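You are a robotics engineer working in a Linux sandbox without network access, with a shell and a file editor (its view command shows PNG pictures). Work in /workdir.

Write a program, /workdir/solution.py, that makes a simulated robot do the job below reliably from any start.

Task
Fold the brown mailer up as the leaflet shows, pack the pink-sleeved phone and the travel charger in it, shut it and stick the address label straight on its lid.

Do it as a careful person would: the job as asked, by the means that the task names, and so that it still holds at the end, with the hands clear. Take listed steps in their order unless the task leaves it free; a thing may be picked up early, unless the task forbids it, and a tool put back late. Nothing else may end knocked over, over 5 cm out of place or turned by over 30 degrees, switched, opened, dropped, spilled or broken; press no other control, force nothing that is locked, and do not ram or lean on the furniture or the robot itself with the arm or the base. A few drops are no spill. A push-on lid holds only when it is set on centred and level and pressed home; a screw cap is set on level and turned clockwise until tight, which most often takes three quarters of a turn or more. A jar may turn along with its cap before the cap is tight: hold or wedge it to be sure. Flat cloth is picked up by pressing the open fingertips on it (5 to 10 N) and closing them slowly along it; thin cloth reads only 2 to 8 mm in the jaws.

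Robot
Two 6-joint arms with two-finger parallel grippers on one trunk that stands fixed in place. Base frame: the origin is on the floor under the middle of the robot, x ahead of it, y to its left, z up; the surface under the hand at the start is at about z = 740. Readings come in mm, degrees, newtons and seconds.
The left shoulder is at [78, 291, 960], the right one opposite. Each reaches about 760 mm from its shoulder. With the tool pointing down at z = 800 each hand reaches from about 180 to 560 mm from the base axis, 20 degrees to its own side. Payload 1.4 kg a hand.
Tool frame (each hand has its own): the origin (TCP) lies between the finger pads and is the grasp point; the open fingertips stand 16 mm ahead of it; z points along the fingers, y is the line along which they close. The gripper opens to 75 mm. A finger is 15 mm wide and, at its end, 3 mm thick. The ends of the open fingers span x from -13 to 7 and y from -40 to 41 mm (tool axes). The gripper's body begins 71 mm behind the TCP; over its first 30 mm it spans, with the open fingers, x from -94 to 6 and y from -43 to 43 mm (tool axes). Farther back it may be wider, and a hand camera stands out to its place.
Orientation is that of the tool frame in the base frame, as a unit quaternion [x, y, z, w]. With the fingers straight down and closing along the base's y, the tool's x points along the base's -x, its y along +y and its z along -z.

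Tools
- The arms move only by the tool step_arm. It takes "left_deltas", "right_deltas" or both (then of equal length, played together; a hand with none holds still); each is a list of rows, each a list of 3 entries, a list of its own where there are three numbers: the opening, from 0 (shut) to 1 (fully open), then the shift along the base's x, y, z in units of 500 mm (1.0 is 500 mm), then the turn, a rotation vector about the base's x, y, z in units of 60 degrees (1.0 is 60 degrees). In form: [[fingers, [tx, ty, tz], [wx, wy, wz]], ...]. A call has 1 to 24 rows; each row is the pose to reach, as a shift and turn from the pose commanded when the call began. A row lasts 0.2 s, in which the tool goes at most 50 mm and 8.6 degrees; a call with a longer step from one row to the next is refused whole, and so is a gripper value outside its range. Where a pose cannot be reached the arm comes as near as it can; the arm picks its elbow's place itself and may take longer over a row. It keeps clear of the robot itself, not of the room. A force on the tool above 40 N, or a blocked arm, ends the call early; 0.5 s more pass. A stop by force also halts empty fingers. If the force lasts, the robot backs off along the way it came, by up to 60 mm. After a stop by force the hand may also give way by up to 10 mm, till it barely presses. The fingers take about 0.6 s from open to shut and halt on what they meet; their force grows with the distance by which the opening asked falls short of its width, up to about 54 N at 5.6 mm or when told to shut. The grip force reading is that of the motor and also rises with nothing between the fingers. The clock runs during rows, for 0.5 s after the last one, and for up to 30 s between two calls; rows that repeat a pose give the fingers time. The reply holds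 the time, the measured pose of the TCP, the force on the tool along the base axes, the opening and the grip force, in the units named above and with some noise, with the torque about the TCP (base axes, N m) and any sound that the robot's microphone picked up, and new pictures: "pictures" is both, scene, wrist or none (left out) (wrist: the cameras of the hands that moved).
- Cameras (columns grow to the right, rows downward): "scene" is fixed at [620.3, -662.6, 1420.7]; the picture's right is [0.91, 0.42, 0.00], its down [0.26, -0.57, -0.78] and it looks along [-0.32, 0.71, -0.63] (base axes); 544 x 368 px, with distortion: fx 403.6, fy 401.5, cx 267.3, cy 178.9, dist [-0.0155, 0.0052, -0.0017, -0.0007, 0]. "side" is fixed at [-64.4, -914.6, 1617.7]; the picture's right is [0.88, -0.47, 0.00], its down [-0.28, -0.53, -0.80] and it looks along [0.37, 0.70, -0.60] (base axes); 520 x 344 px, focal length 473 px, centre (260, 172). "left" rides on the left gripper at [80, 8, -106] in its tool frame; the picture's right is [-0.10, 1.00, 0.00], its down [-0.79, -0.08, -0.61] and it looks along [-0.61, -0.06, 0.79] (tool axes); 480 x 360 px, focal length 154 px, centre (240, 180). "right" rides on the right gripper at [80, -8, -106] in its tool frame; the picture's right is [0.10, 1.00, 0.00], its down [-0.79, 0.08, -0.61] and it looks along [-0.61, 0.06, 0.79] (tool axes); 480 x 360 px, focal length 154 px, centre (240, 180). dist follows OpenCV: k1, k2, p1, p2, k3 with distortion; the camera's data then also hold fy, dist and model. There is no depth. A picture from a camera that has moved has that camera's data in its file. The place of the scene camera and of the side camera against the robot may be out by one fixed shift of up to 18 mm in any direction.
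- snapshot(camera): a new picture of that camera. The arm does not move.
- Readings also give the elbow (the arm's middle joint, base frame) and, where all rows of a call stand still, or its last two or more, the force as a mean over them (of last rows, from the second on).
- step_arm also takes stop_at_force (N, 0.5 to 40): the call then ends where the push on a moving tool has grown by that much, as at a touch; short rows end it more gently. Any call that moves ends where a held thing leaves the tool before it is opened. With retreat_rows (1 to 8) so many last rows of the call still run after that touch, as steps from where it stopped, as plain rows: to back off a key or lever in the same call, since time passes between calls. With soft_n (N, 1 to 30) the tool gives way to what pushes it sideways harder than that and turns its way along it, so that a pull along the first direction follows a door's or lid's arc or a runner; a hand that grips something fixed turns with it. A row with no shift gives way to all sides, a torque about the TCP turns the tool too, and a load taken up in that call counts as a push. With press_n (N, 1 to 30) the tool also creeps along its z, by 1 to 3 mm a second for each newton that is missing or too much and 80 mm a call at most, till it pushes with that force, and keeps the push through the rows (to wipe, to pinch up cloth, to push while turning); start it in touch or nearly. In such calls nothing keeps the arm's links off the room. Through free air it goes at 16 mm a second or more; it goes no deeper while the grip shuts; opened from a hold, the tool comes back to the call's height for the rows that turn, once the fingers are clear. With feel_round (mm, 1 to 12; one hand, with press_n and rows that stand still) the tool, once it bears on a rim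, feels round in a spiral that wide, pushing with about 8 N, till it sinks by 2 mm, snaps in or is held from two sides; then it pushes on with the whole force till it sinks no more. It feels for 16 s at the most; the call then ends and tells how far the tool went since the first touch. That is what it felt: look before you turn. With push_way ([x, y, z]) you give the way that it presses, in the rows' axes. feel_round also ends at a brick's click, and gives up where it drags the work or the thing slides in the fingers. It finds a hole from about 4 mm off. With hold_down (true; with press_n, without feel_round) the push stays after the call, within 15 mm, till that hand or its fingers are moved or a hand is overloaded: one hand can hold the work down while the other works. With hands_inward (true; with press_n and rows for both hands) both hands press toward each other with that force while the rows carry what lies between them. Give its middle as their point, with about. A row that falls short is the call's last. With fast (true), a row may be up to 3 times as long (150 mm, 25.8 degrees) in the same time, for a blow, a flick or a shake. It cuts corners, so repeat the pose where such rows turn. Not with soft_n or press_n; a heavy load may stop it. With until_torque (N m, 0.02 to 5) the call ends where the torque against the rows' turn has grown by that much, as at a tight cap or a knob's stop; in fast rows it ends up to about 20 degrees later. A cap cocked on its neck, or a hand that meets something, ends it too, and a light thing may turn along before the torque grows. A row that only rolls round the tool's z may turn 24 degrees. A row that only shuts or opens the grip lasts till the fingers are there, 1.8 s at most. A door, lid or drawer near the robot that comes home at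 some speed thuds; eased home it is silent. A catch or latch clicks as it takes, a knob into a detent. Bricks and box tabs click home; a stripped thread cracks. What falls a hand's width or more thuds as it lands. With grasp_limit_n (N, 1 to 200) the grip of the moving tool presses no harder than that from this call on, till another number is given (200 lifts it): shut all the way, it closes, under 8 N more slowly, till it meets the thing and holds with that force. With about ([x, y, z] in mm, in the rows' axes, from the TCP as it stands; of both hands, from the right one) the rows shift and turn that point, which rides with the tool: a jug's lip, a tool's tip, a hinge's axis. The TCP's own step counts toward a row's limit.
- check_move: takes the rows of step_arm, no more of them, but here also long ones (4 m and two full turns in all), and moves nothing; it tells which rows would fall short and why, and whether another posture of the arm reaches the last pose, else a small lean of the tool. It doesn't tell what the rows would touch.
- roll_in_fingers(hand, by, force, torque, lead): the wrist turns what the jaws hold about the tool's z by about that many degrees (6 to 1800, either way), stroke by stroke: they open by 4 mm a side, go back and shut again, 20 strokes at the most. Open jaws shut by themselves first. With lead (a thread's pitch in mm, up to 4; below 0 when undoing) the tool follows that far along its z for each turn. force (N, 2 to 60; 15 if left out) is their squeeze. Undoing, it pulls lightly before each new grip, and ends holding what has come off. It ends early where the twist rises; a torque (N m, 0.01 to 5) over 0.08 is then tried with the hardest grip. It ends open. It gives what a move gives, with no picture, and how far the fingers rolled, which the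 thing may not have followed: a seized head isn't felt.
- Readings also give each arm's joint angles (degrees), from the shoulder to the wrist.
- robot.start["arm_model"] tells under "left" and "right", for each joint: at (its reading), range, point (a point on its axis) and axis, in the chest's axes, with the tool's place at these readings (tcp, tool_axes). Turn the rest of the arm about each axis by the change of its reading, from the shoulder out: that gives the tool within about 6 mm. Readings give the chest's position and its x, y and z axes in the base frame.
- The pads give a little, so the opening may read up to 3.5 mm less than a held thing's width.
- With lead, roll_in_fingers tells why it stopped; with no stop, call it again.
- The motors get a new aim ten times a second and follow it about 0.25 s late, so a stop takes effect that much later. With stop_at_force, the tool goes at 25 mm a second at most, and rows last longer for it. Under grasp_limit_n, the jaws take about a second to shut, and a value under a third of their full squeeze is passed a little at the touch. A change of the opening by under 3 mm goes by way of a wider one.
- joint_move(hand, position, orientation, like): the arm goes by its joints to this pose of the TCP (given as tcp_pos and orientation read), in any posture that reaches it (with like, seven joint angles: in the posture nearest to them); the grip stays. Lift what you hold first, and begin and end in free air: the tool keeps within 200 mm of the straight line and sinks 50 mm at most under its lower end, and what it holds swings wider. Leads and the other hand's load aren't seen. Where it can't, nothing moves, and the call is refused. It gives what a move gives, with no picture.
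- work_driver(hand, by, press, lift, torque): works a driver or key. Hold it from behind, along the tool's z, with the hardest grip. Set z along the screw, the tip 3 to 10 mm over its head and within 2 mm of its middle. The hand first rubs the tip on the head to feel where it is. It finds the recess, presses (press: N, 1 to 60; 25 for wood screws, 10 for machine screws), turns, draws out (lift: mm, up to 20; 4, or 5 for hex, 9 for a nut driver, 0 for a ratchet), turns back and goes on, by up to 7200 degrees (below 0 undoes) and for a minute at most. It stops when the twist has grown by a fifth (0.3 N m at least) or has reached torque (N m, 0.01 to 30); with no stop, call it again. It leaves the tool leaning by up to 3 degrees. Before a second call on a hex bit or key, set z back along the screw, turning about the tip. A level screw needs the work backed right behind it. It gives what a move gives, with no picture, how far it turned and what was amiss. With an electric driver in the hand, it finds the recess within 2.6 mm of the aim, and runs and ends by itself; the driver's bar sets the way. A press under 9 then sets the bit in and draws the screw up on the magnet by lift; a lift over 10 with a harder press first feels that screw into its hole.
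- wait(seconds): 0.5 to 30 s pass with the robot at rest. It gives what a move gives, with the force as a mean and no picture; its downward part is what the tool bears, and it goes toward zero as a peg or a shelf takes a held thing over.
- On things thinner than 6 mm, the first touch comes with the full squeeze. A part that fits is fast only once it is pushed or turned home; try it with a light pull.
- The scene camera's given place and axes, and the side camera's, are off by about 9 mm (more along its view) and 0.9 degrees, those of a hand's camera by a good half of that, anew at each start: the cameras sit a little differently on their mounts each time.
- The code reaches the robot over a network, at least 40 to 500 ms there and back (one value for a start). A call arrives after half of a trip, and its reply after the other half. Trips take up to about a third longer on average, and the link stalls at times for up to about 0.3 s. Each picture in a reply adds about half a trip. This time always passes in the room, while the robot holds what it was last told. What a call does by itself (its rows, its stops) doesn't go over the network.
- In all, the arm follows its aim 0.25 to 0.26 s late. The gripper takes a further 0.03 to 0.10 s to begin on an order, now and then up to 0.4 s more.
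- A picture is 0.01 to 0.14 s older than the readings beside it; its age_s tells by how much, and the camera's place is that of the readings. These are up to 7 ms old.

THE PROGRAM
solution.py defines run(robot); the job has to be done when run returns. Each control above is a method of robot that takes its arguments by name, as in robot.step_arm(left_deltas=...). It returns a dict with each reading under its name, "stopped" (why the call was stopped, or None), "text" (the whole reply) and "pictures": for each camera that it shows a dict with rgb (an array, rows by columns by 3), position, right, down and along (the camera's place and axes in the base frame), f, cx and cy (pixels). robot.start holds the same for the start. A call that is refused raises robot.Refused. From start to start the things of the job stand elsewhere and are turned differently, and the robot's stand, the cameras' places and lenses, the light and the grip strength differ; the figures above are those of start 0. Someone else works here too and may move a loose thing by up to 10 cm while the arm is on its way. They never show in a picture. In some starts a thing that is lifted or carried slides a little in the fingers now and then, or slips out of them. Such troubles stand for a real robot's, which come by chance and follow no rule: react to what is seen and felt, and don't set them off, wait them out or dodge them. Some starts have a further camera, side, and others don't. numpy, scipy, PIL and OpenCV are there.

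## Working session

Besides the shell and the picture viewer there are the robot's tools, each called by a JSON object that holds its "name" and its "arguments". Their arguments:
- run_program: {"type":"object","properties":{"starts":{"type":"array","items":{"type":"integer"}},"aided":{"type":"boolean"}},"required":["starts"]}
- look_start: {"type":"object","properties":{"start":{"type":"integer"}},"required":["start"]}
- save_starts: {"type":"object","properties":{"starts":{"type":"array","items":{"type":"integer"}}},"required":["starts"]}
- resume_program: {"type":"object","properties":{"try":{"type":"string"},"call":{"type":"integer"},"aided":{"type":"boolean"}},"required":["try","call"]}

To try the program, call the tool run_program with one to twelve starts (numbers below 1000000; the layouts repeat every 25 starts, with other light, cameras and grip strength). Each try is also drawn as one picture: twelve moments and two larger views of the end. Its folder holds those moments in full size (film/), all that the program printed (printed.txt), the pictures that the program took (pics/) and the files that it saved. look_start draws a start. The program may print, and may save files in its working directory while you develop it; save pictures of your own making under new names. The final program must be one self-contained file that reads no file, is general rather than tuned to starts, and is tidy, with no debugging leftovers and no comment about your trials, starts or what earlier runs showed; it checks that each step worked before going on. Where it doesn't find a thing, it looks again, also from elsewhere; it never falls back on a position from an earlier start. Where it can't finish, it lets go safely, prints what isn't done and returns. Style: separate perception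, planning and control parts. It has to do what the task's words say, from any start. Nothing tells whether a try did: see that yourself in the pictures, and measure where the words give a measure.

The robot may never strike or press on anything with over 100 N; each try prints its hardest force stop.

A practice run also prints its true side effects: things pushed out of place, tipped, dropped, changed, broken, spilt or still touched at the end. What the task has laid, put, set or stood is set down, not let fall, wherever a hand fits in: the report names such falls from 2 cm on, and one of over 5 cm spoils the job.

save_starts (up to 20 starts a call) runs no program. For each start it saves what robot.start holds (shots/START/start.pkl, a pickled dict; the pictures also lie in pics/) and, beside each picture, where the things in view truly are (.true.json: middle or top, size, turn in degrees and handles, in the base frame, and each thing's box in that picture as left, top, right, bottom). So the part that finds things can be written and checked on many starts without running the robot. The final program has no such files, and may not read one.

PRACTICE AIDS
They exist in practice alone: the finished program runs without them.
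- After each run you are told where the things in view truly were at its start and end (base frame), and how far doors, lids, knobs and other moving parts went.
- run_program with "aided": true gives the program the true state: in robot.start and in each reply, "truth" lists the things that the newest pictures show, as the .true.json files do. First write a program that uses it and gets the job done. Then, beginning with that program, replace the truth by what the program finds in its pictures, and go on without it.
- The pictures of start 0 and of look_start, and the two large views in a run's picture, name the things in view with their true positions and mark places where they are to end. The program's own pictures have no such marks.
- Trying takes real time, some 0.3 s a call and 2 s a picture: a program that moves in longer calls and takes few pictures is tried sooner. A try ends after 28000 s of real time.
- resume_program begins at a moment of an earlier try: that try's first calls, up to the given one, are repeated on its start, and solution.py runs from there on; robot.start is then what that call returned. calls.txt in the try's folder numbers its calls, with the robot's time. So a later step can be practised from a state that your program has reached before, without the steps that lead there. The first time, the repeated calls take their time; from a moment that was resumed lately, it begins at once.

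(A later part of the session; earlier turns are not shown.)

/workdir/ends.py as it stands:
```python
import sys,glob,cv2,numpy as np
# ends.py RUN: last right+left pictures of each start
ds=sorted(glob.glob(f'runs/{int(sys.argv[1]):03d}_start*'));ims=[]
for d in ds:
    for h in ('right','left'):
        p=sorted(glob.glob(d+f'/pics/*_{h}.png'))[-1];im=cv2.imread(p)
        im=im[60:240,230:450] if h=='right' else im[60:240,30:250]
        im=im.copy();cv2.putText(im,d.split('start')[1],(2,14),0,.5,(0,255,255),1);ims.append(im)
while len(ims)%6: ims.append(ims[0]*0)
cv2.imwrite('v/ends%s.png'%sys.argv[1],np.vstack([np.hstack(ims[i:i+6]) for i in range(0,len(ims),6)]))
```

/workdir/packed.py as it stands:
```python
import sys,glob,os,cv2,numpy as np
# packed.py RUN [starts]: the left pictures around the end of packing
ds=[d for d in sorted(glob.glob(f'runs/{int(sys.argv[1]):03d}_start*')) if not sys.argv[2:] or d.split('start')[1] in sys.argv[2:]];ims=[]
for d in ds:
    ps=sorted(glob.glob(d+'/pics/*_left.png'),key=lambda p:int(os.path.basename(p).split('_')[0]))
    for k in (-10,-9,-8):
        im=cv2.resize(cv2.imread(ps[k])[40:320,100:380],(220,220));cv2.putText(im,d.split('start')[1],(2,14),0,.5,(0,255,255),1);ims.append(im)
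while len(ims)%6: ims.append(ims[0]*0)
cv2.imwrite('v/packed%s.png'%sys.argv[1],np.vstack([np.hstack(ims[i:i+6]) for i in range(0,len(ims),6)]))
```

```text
truly, parts that move: brown mailer right front ear turns from 90 (shut) to 0 (open) degrees: -0 at the start, -63 to 172 on the way, 89.5 at the end; brown mailer right outer wall turns from 90 (shut) to 0 (open) degrees: -0 at the start, -3.1 to 90.4 on the way, 89.5 at the end; brown mailer right wall top turns from 90 (shut) to 0 (open) degrees: 0 at the start, 0 to 97.6 on the way, 84.8 at the end; brown mailer right inner wall turns from 90 (shut) to 0 (open) degrees: 0 at the start, 0 to 111.3 on the way, 94.4 at the end; brown mailer front wall turns from 90 (shut) to 0 (open) degrees: 0 at the start, -0.1 to 157 on the way, 89 at the end; brown mailer right back ear turns from 90 (shut) to 0 (open) degrees: 0 at the start, -33.6 to 172 on the way, 89.5 at the end; brown mailer back wall turns from 90 (shut) to 0 (open) degrees: -0 at the start, -0 to 150.2 on the way, 91.3 at the end; brown mailer left front ear turns from 90 (shut) to 0 (open) degrees: -0 at the start, -63 to 172 on the way, 89.5 at the end
The mailer is folded, packed, shut and labelled.

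start 45024: the program ran to its end; ended at 1126 s after 537 calls; force stops 0; side effects: none; picture: runs/102_start45024/film.png
truly, at the start (base frame, mm): brown mailer middle [478.0, -124.0, 741.0], turned -32.0 degrees; pink-sleeved phone middle [321.0, 112.0, 748.0], turned 109.0 degrees; brown mailer inside top [480.0, -121.0, 743.0], turned -32.0 degrees; travel charger middle [489.0, 174.0, 749.0], turned 164.0 degrees; address label middle [308.0, -375.0, 815.0], turned -118.0 degrees; label feeder middle [346.0, -395.0, 777.0], turned -118.0 degrees; brown mailer left front ear middle [332.0, -132.0, 741.0], turned to -0.0 degrees (shut 90.0, open 0.0); brown mailer front wall middle [433.0, -196.0, 741.0], turned to 0.0 degrees (shut 90.0, open 0.0); brown mailer left outer wall middle [370.0, -56.0, 741.0], turned to -0.0 degrees (shut 90.0, open 0.0); brown mailer left wall top middle [343.0, -39.0, 741.0], turned to 0.0 degrees (shut 90.0, open 0.0); brown mailer left inner wall middle [316.0, -22.0, 741.0], turned to 0.0 degrees (shut 90.0, open 0.0); brown mailer right front ear middle [535.0, -259.0, 741.0], turned to -0.0 degrees (shut 90.0, open 0.0); yellow screen cloth middle [584.0, 371.0, 760.0]; brown mailer left back ear middle [421.0, 11.0, 741.0], turned to 0.0 degrees (shut 90.0, open 0.0); brown mailer right outer wall middle [586.0, -192.0, 741.0], turned to -0.0 degrees (shut 90.0, open 0.0); brown mailer back wall middle [523.0, -52.0, 741.0], turned to -0.0 degrees (shut 90.0, open 0.0)
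truly, at the end (base frame, mm): brown mailer middle [404.0, 23.0, 741.0], turned -88.0 degrees; pink-sleeved phone middle [401.0, 25.0, 751.0], turned 92.0 degrees; brown mailer inside top [408.0, 23.0, 743.0], turned -88.0 degrees; address label middle [404.0, 6.0, 799.0], turned -88.0 degrees; brown mailer right wall top middle [407.0, -72.0, 800.0], turned to 85.2 degrees (shut 90.0, open 0.0); brown mailer left wall top middle [400.0, 118.0, 800.0], turned to 83.9 degrees (shut 90.0, open 0.0); brown mailer right front ear middle [375.0, -73.0, 770.0], turned to 89.5 degrees (shut 90.0, open 0.0); brown mailer right outer wall middle [407.0, -76.0, 771.0], turned to 89.5 degrees (shut 90.0, open 0.0); brown mailer left outer wall middle [400.0, 121.0, 771.0], turned to 89.5 degrees (shut 90.0, open 0.0); brown mailer left front ear middle [368.0, 117.0, 770.0], turned to 89.5 degrees (shut 90.0, open 0.0); brown mailer right inner wall middle [407.0, -68.0, 772.0], turned to 94.1 degrees (shut 90.0, open 0.0); brown mailer right lid wing middle [407.0, -64.0, 776.0], turned to 91.4 degrees (shut 90.0, open 0.0); brown mailer left inner wall middle [401.0, 114.0, 772.0], turned to 95.3 degrees (shut 90.0, open 0.0); brown mailer left lid wing middle [401.0, 110.0, 776.0], turned to 90.7 degrees (shut 90.0, open 0.0); brown mailer left back ear middle [431.0, 119.0, 769.0], turned to 89.5 degrees (shut 90.0, open 0.0); brown mailer right back ear middle [438.0, -71.0, 769.0], turned to 89.5 degrees (shut 90.0, open 0.0)
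truly, parts that move: brown mailer left front ear turns from 90 (shut) to 0 (open) degrees: -0 at the start, -70.3 to 172 on the way, 89.5 at the end; brown mailer front wall turns from 90 (shut) to 0 (open) degrees: 0 at the start, 0 to 159.3 on the way, 88.8 at the end; brown mailer left outer wall turns from 90 (shut) to 0 (open) degrees: -0 at the start, -0.2 to 90.5 on the way, 89.5 at the end; brown mailer left wall top turns from 90 (shut) to 0 (open) degrees: 0 at the start, 0 to 95.8 on the way, 83.9 at the end; brown mailer left inner wall turns from 90 (shut) to 0 (open) degrees: 0 at the start, 0 to 111 on the way, 95.3 at the end; brown mailer right front ear turns from 90 (shut) to 0 (open) degrees: -0 at the start, -70.3 to 171.9 on the way, 89.5 at the end; brown mailer left back ear turns from 90 (shut) to 0 (open) degrees: 0 at the start, -33.5 to 172 on the way, 89.5 at the end; brown mailer right outer wall turns from 90 (shut) to 0 (open) degrees: -0 at the start, -3.4 to 90.4 on the way, 89.5 at the end
The mailer is folded, packed, shut and labelled.
```

```bash
cd /workdir; python3 ends.py 102; python3 packed.py 102 39014 41018 45024 38012; for d in runs/102_* runs/099_*; do echo $d $(grep -ci "left the tool\|held thing" $d/calls.txt) $(grep -ci "thud" $d/calls.txt); done
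```

```text
runs/102_start34000 0 0
runs/102_start35004 0 0
runs/102_start36005 0 0
runs/102_start37009 0 0
runs/102_start38012 0 0
runs/102_start39014 0 0
runs/102_start40016 0 0
runs/102_start41018 0 0
runs/102_start42020 0 0
runs/102_start43021 0 0
runs/102_start44023 0 0
runs/102_start45024 0 0
runs/099_start14007 0 0
runs/099_start23007 0 0
runs/099_start24001 0 0
runs/099_start25005 0 0
runs/099_start26010 0 0
runs/099_start27013 0 0
runs/099_start28006 0 0
runs/099_start29011 0 0
runs/099_start30008 0 0
runs/099_start31002 0 0
runs/099_start32015 0 0
runs/099_start33017 0 0
```

View /workdir/v/ends102.png

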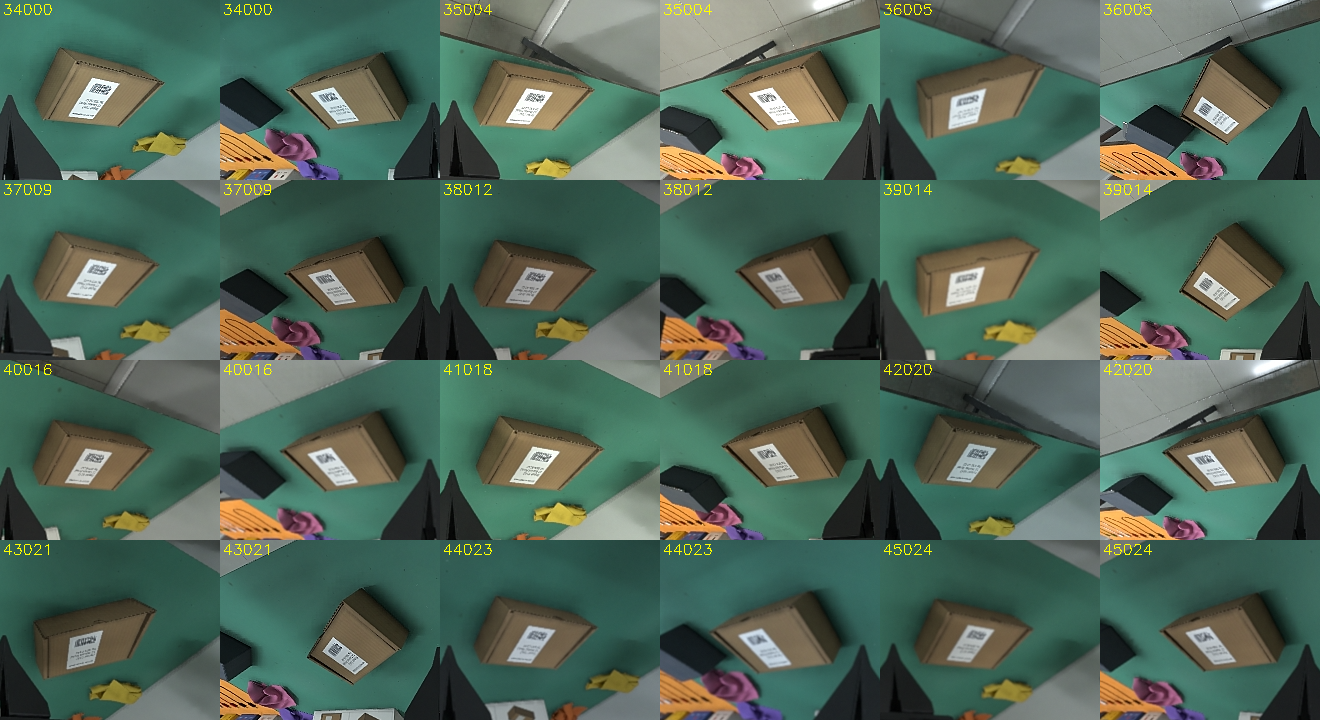

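View /workdir/v/packed102.png

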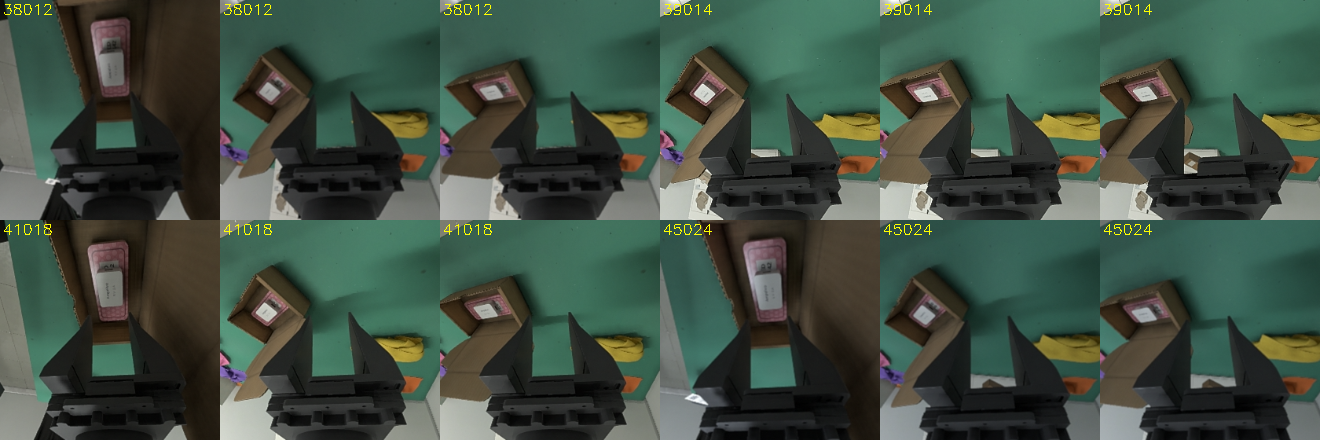

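```bash
cd /workdir && cmp solution.py sol_099.py && echo same; python3 -m py_compile solution.py && echo compiles; grep -nE "truth|pickle|open\(|#dev|imwrite|\.save\(|np\.load|tell\(|checkpoint|TODO" solution.py; echo ---; grep -nE "^(import|from) " solution.py; grep -n "print(" solution.py; echo ---; grep -niE "#.*(trial|start [0-9]|run [0-9]|layout|earlier run)" solution.py; grep -nE "^# -|^# =" solution.py; head -20 solution.py; cat runs/099_start{26010,30008,32015,25005}/printed.txt
```

```text
same
compiles
---
7:import re
8:from collections import namedtuple
9:from contextlib import contextmanager, suppress
10:from itertools import chain
12:import cv2
13:import numpy as np
14:from scipy.optimize import least_squares
15:from scipy.spatial.transform import Rotation
1100:        self.within[1] &= ~footprint([corners + share * heel for share in (0, 0.5, 1)], margin)
1135:        return (footprint([outline for place in self.places for outline in Mailer(place).outlines()], margin)
1136:                | footprint([apply(tip, rectangle(4, 4)) for tip in tips], margin + 24))
1180:def footprint(polygons, margin):
2073:            print(f"could not {name}: {trouble}")
2086:            print(f"trying again: {trouble}")
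2132:            return (slide.swept(margin) | footprint(Mailer(places["sides"]).outlines(), margin + 18)
2133:                    | footprint(Mailer(places["back"]).outlines() + Mailer(places["ears"]).outlines(), margin + 4))
2141:        places = parking_places(self.table, taken | footprint([other.outline()], 16), self.things[kind])
2274:                        self.put_aside(kind, footprint(self.mailer.outlines(), 40))
2354:            print("Not done: " + "; ".join(name for name, _ in Job.STEPS[number:]) + ".")
2356:    print("The mailer is folded, packed, shut and labelled.")
---
17:# ============================================================================ geometry
95:# ============================================================================ models of the things
223:# ============================================================================ perception
628:# ============================================================================ arm control
954:# ============================================================================ planning
1302:# ============================================================================ the bench
1499:# ============================================================================ the moves
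2058:# ============================================================================ the job
"""Fold a roll-end mailer, pack a phone and a charger in it, shut it and label it.

Parts: geometry, models of the things, perception, arm control, planning, the job's steps.
Units are mm and degrees. Poses are 4x4 matrices. The mailer's own frame has its origin on the
table under the middle of the base, u toward its right side wall, v toward the lid, z up.
"""
import re
from collections import namedtuple
from contextlib import contextmanager, suppress
from itertools import chain

import cv2
import numpy as np
from scipy.optimize import least_squares
from scipy.spatial.transform import Rotation

# ============================================================================ geometry

TABLE_Z = 740.0
STAND_FRONT = 175.0         # the robot's own stand reaches this far ahead
trying again: stopped in row 14 (left hand): the held thing left the tool; the commanded pose is now the measured one
The mailer is folded, packed, shut and labelled.
trying again: stopped in row 4 (left hand): the held thing left the tool; the commanded pose is now the measured one
The mailer is folded, packed, shut and labelled.
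trying again: stopped in row 1 (left hand): the held thing left the tool; the commanded pose is now the measured one
The mailer is folded, packed, shut and labelled.
trying again: the label does not come off the feeder
trying again: the label does not come off the feeder
could not lay the label on the lid: the label is not on the lid
trying again: the label does not come off the feeder
trying again: the label does not come off the feeder
could not lay the label on the lid: the label is not on the lid
Not done: lay the label on the lid; press the label down.
```

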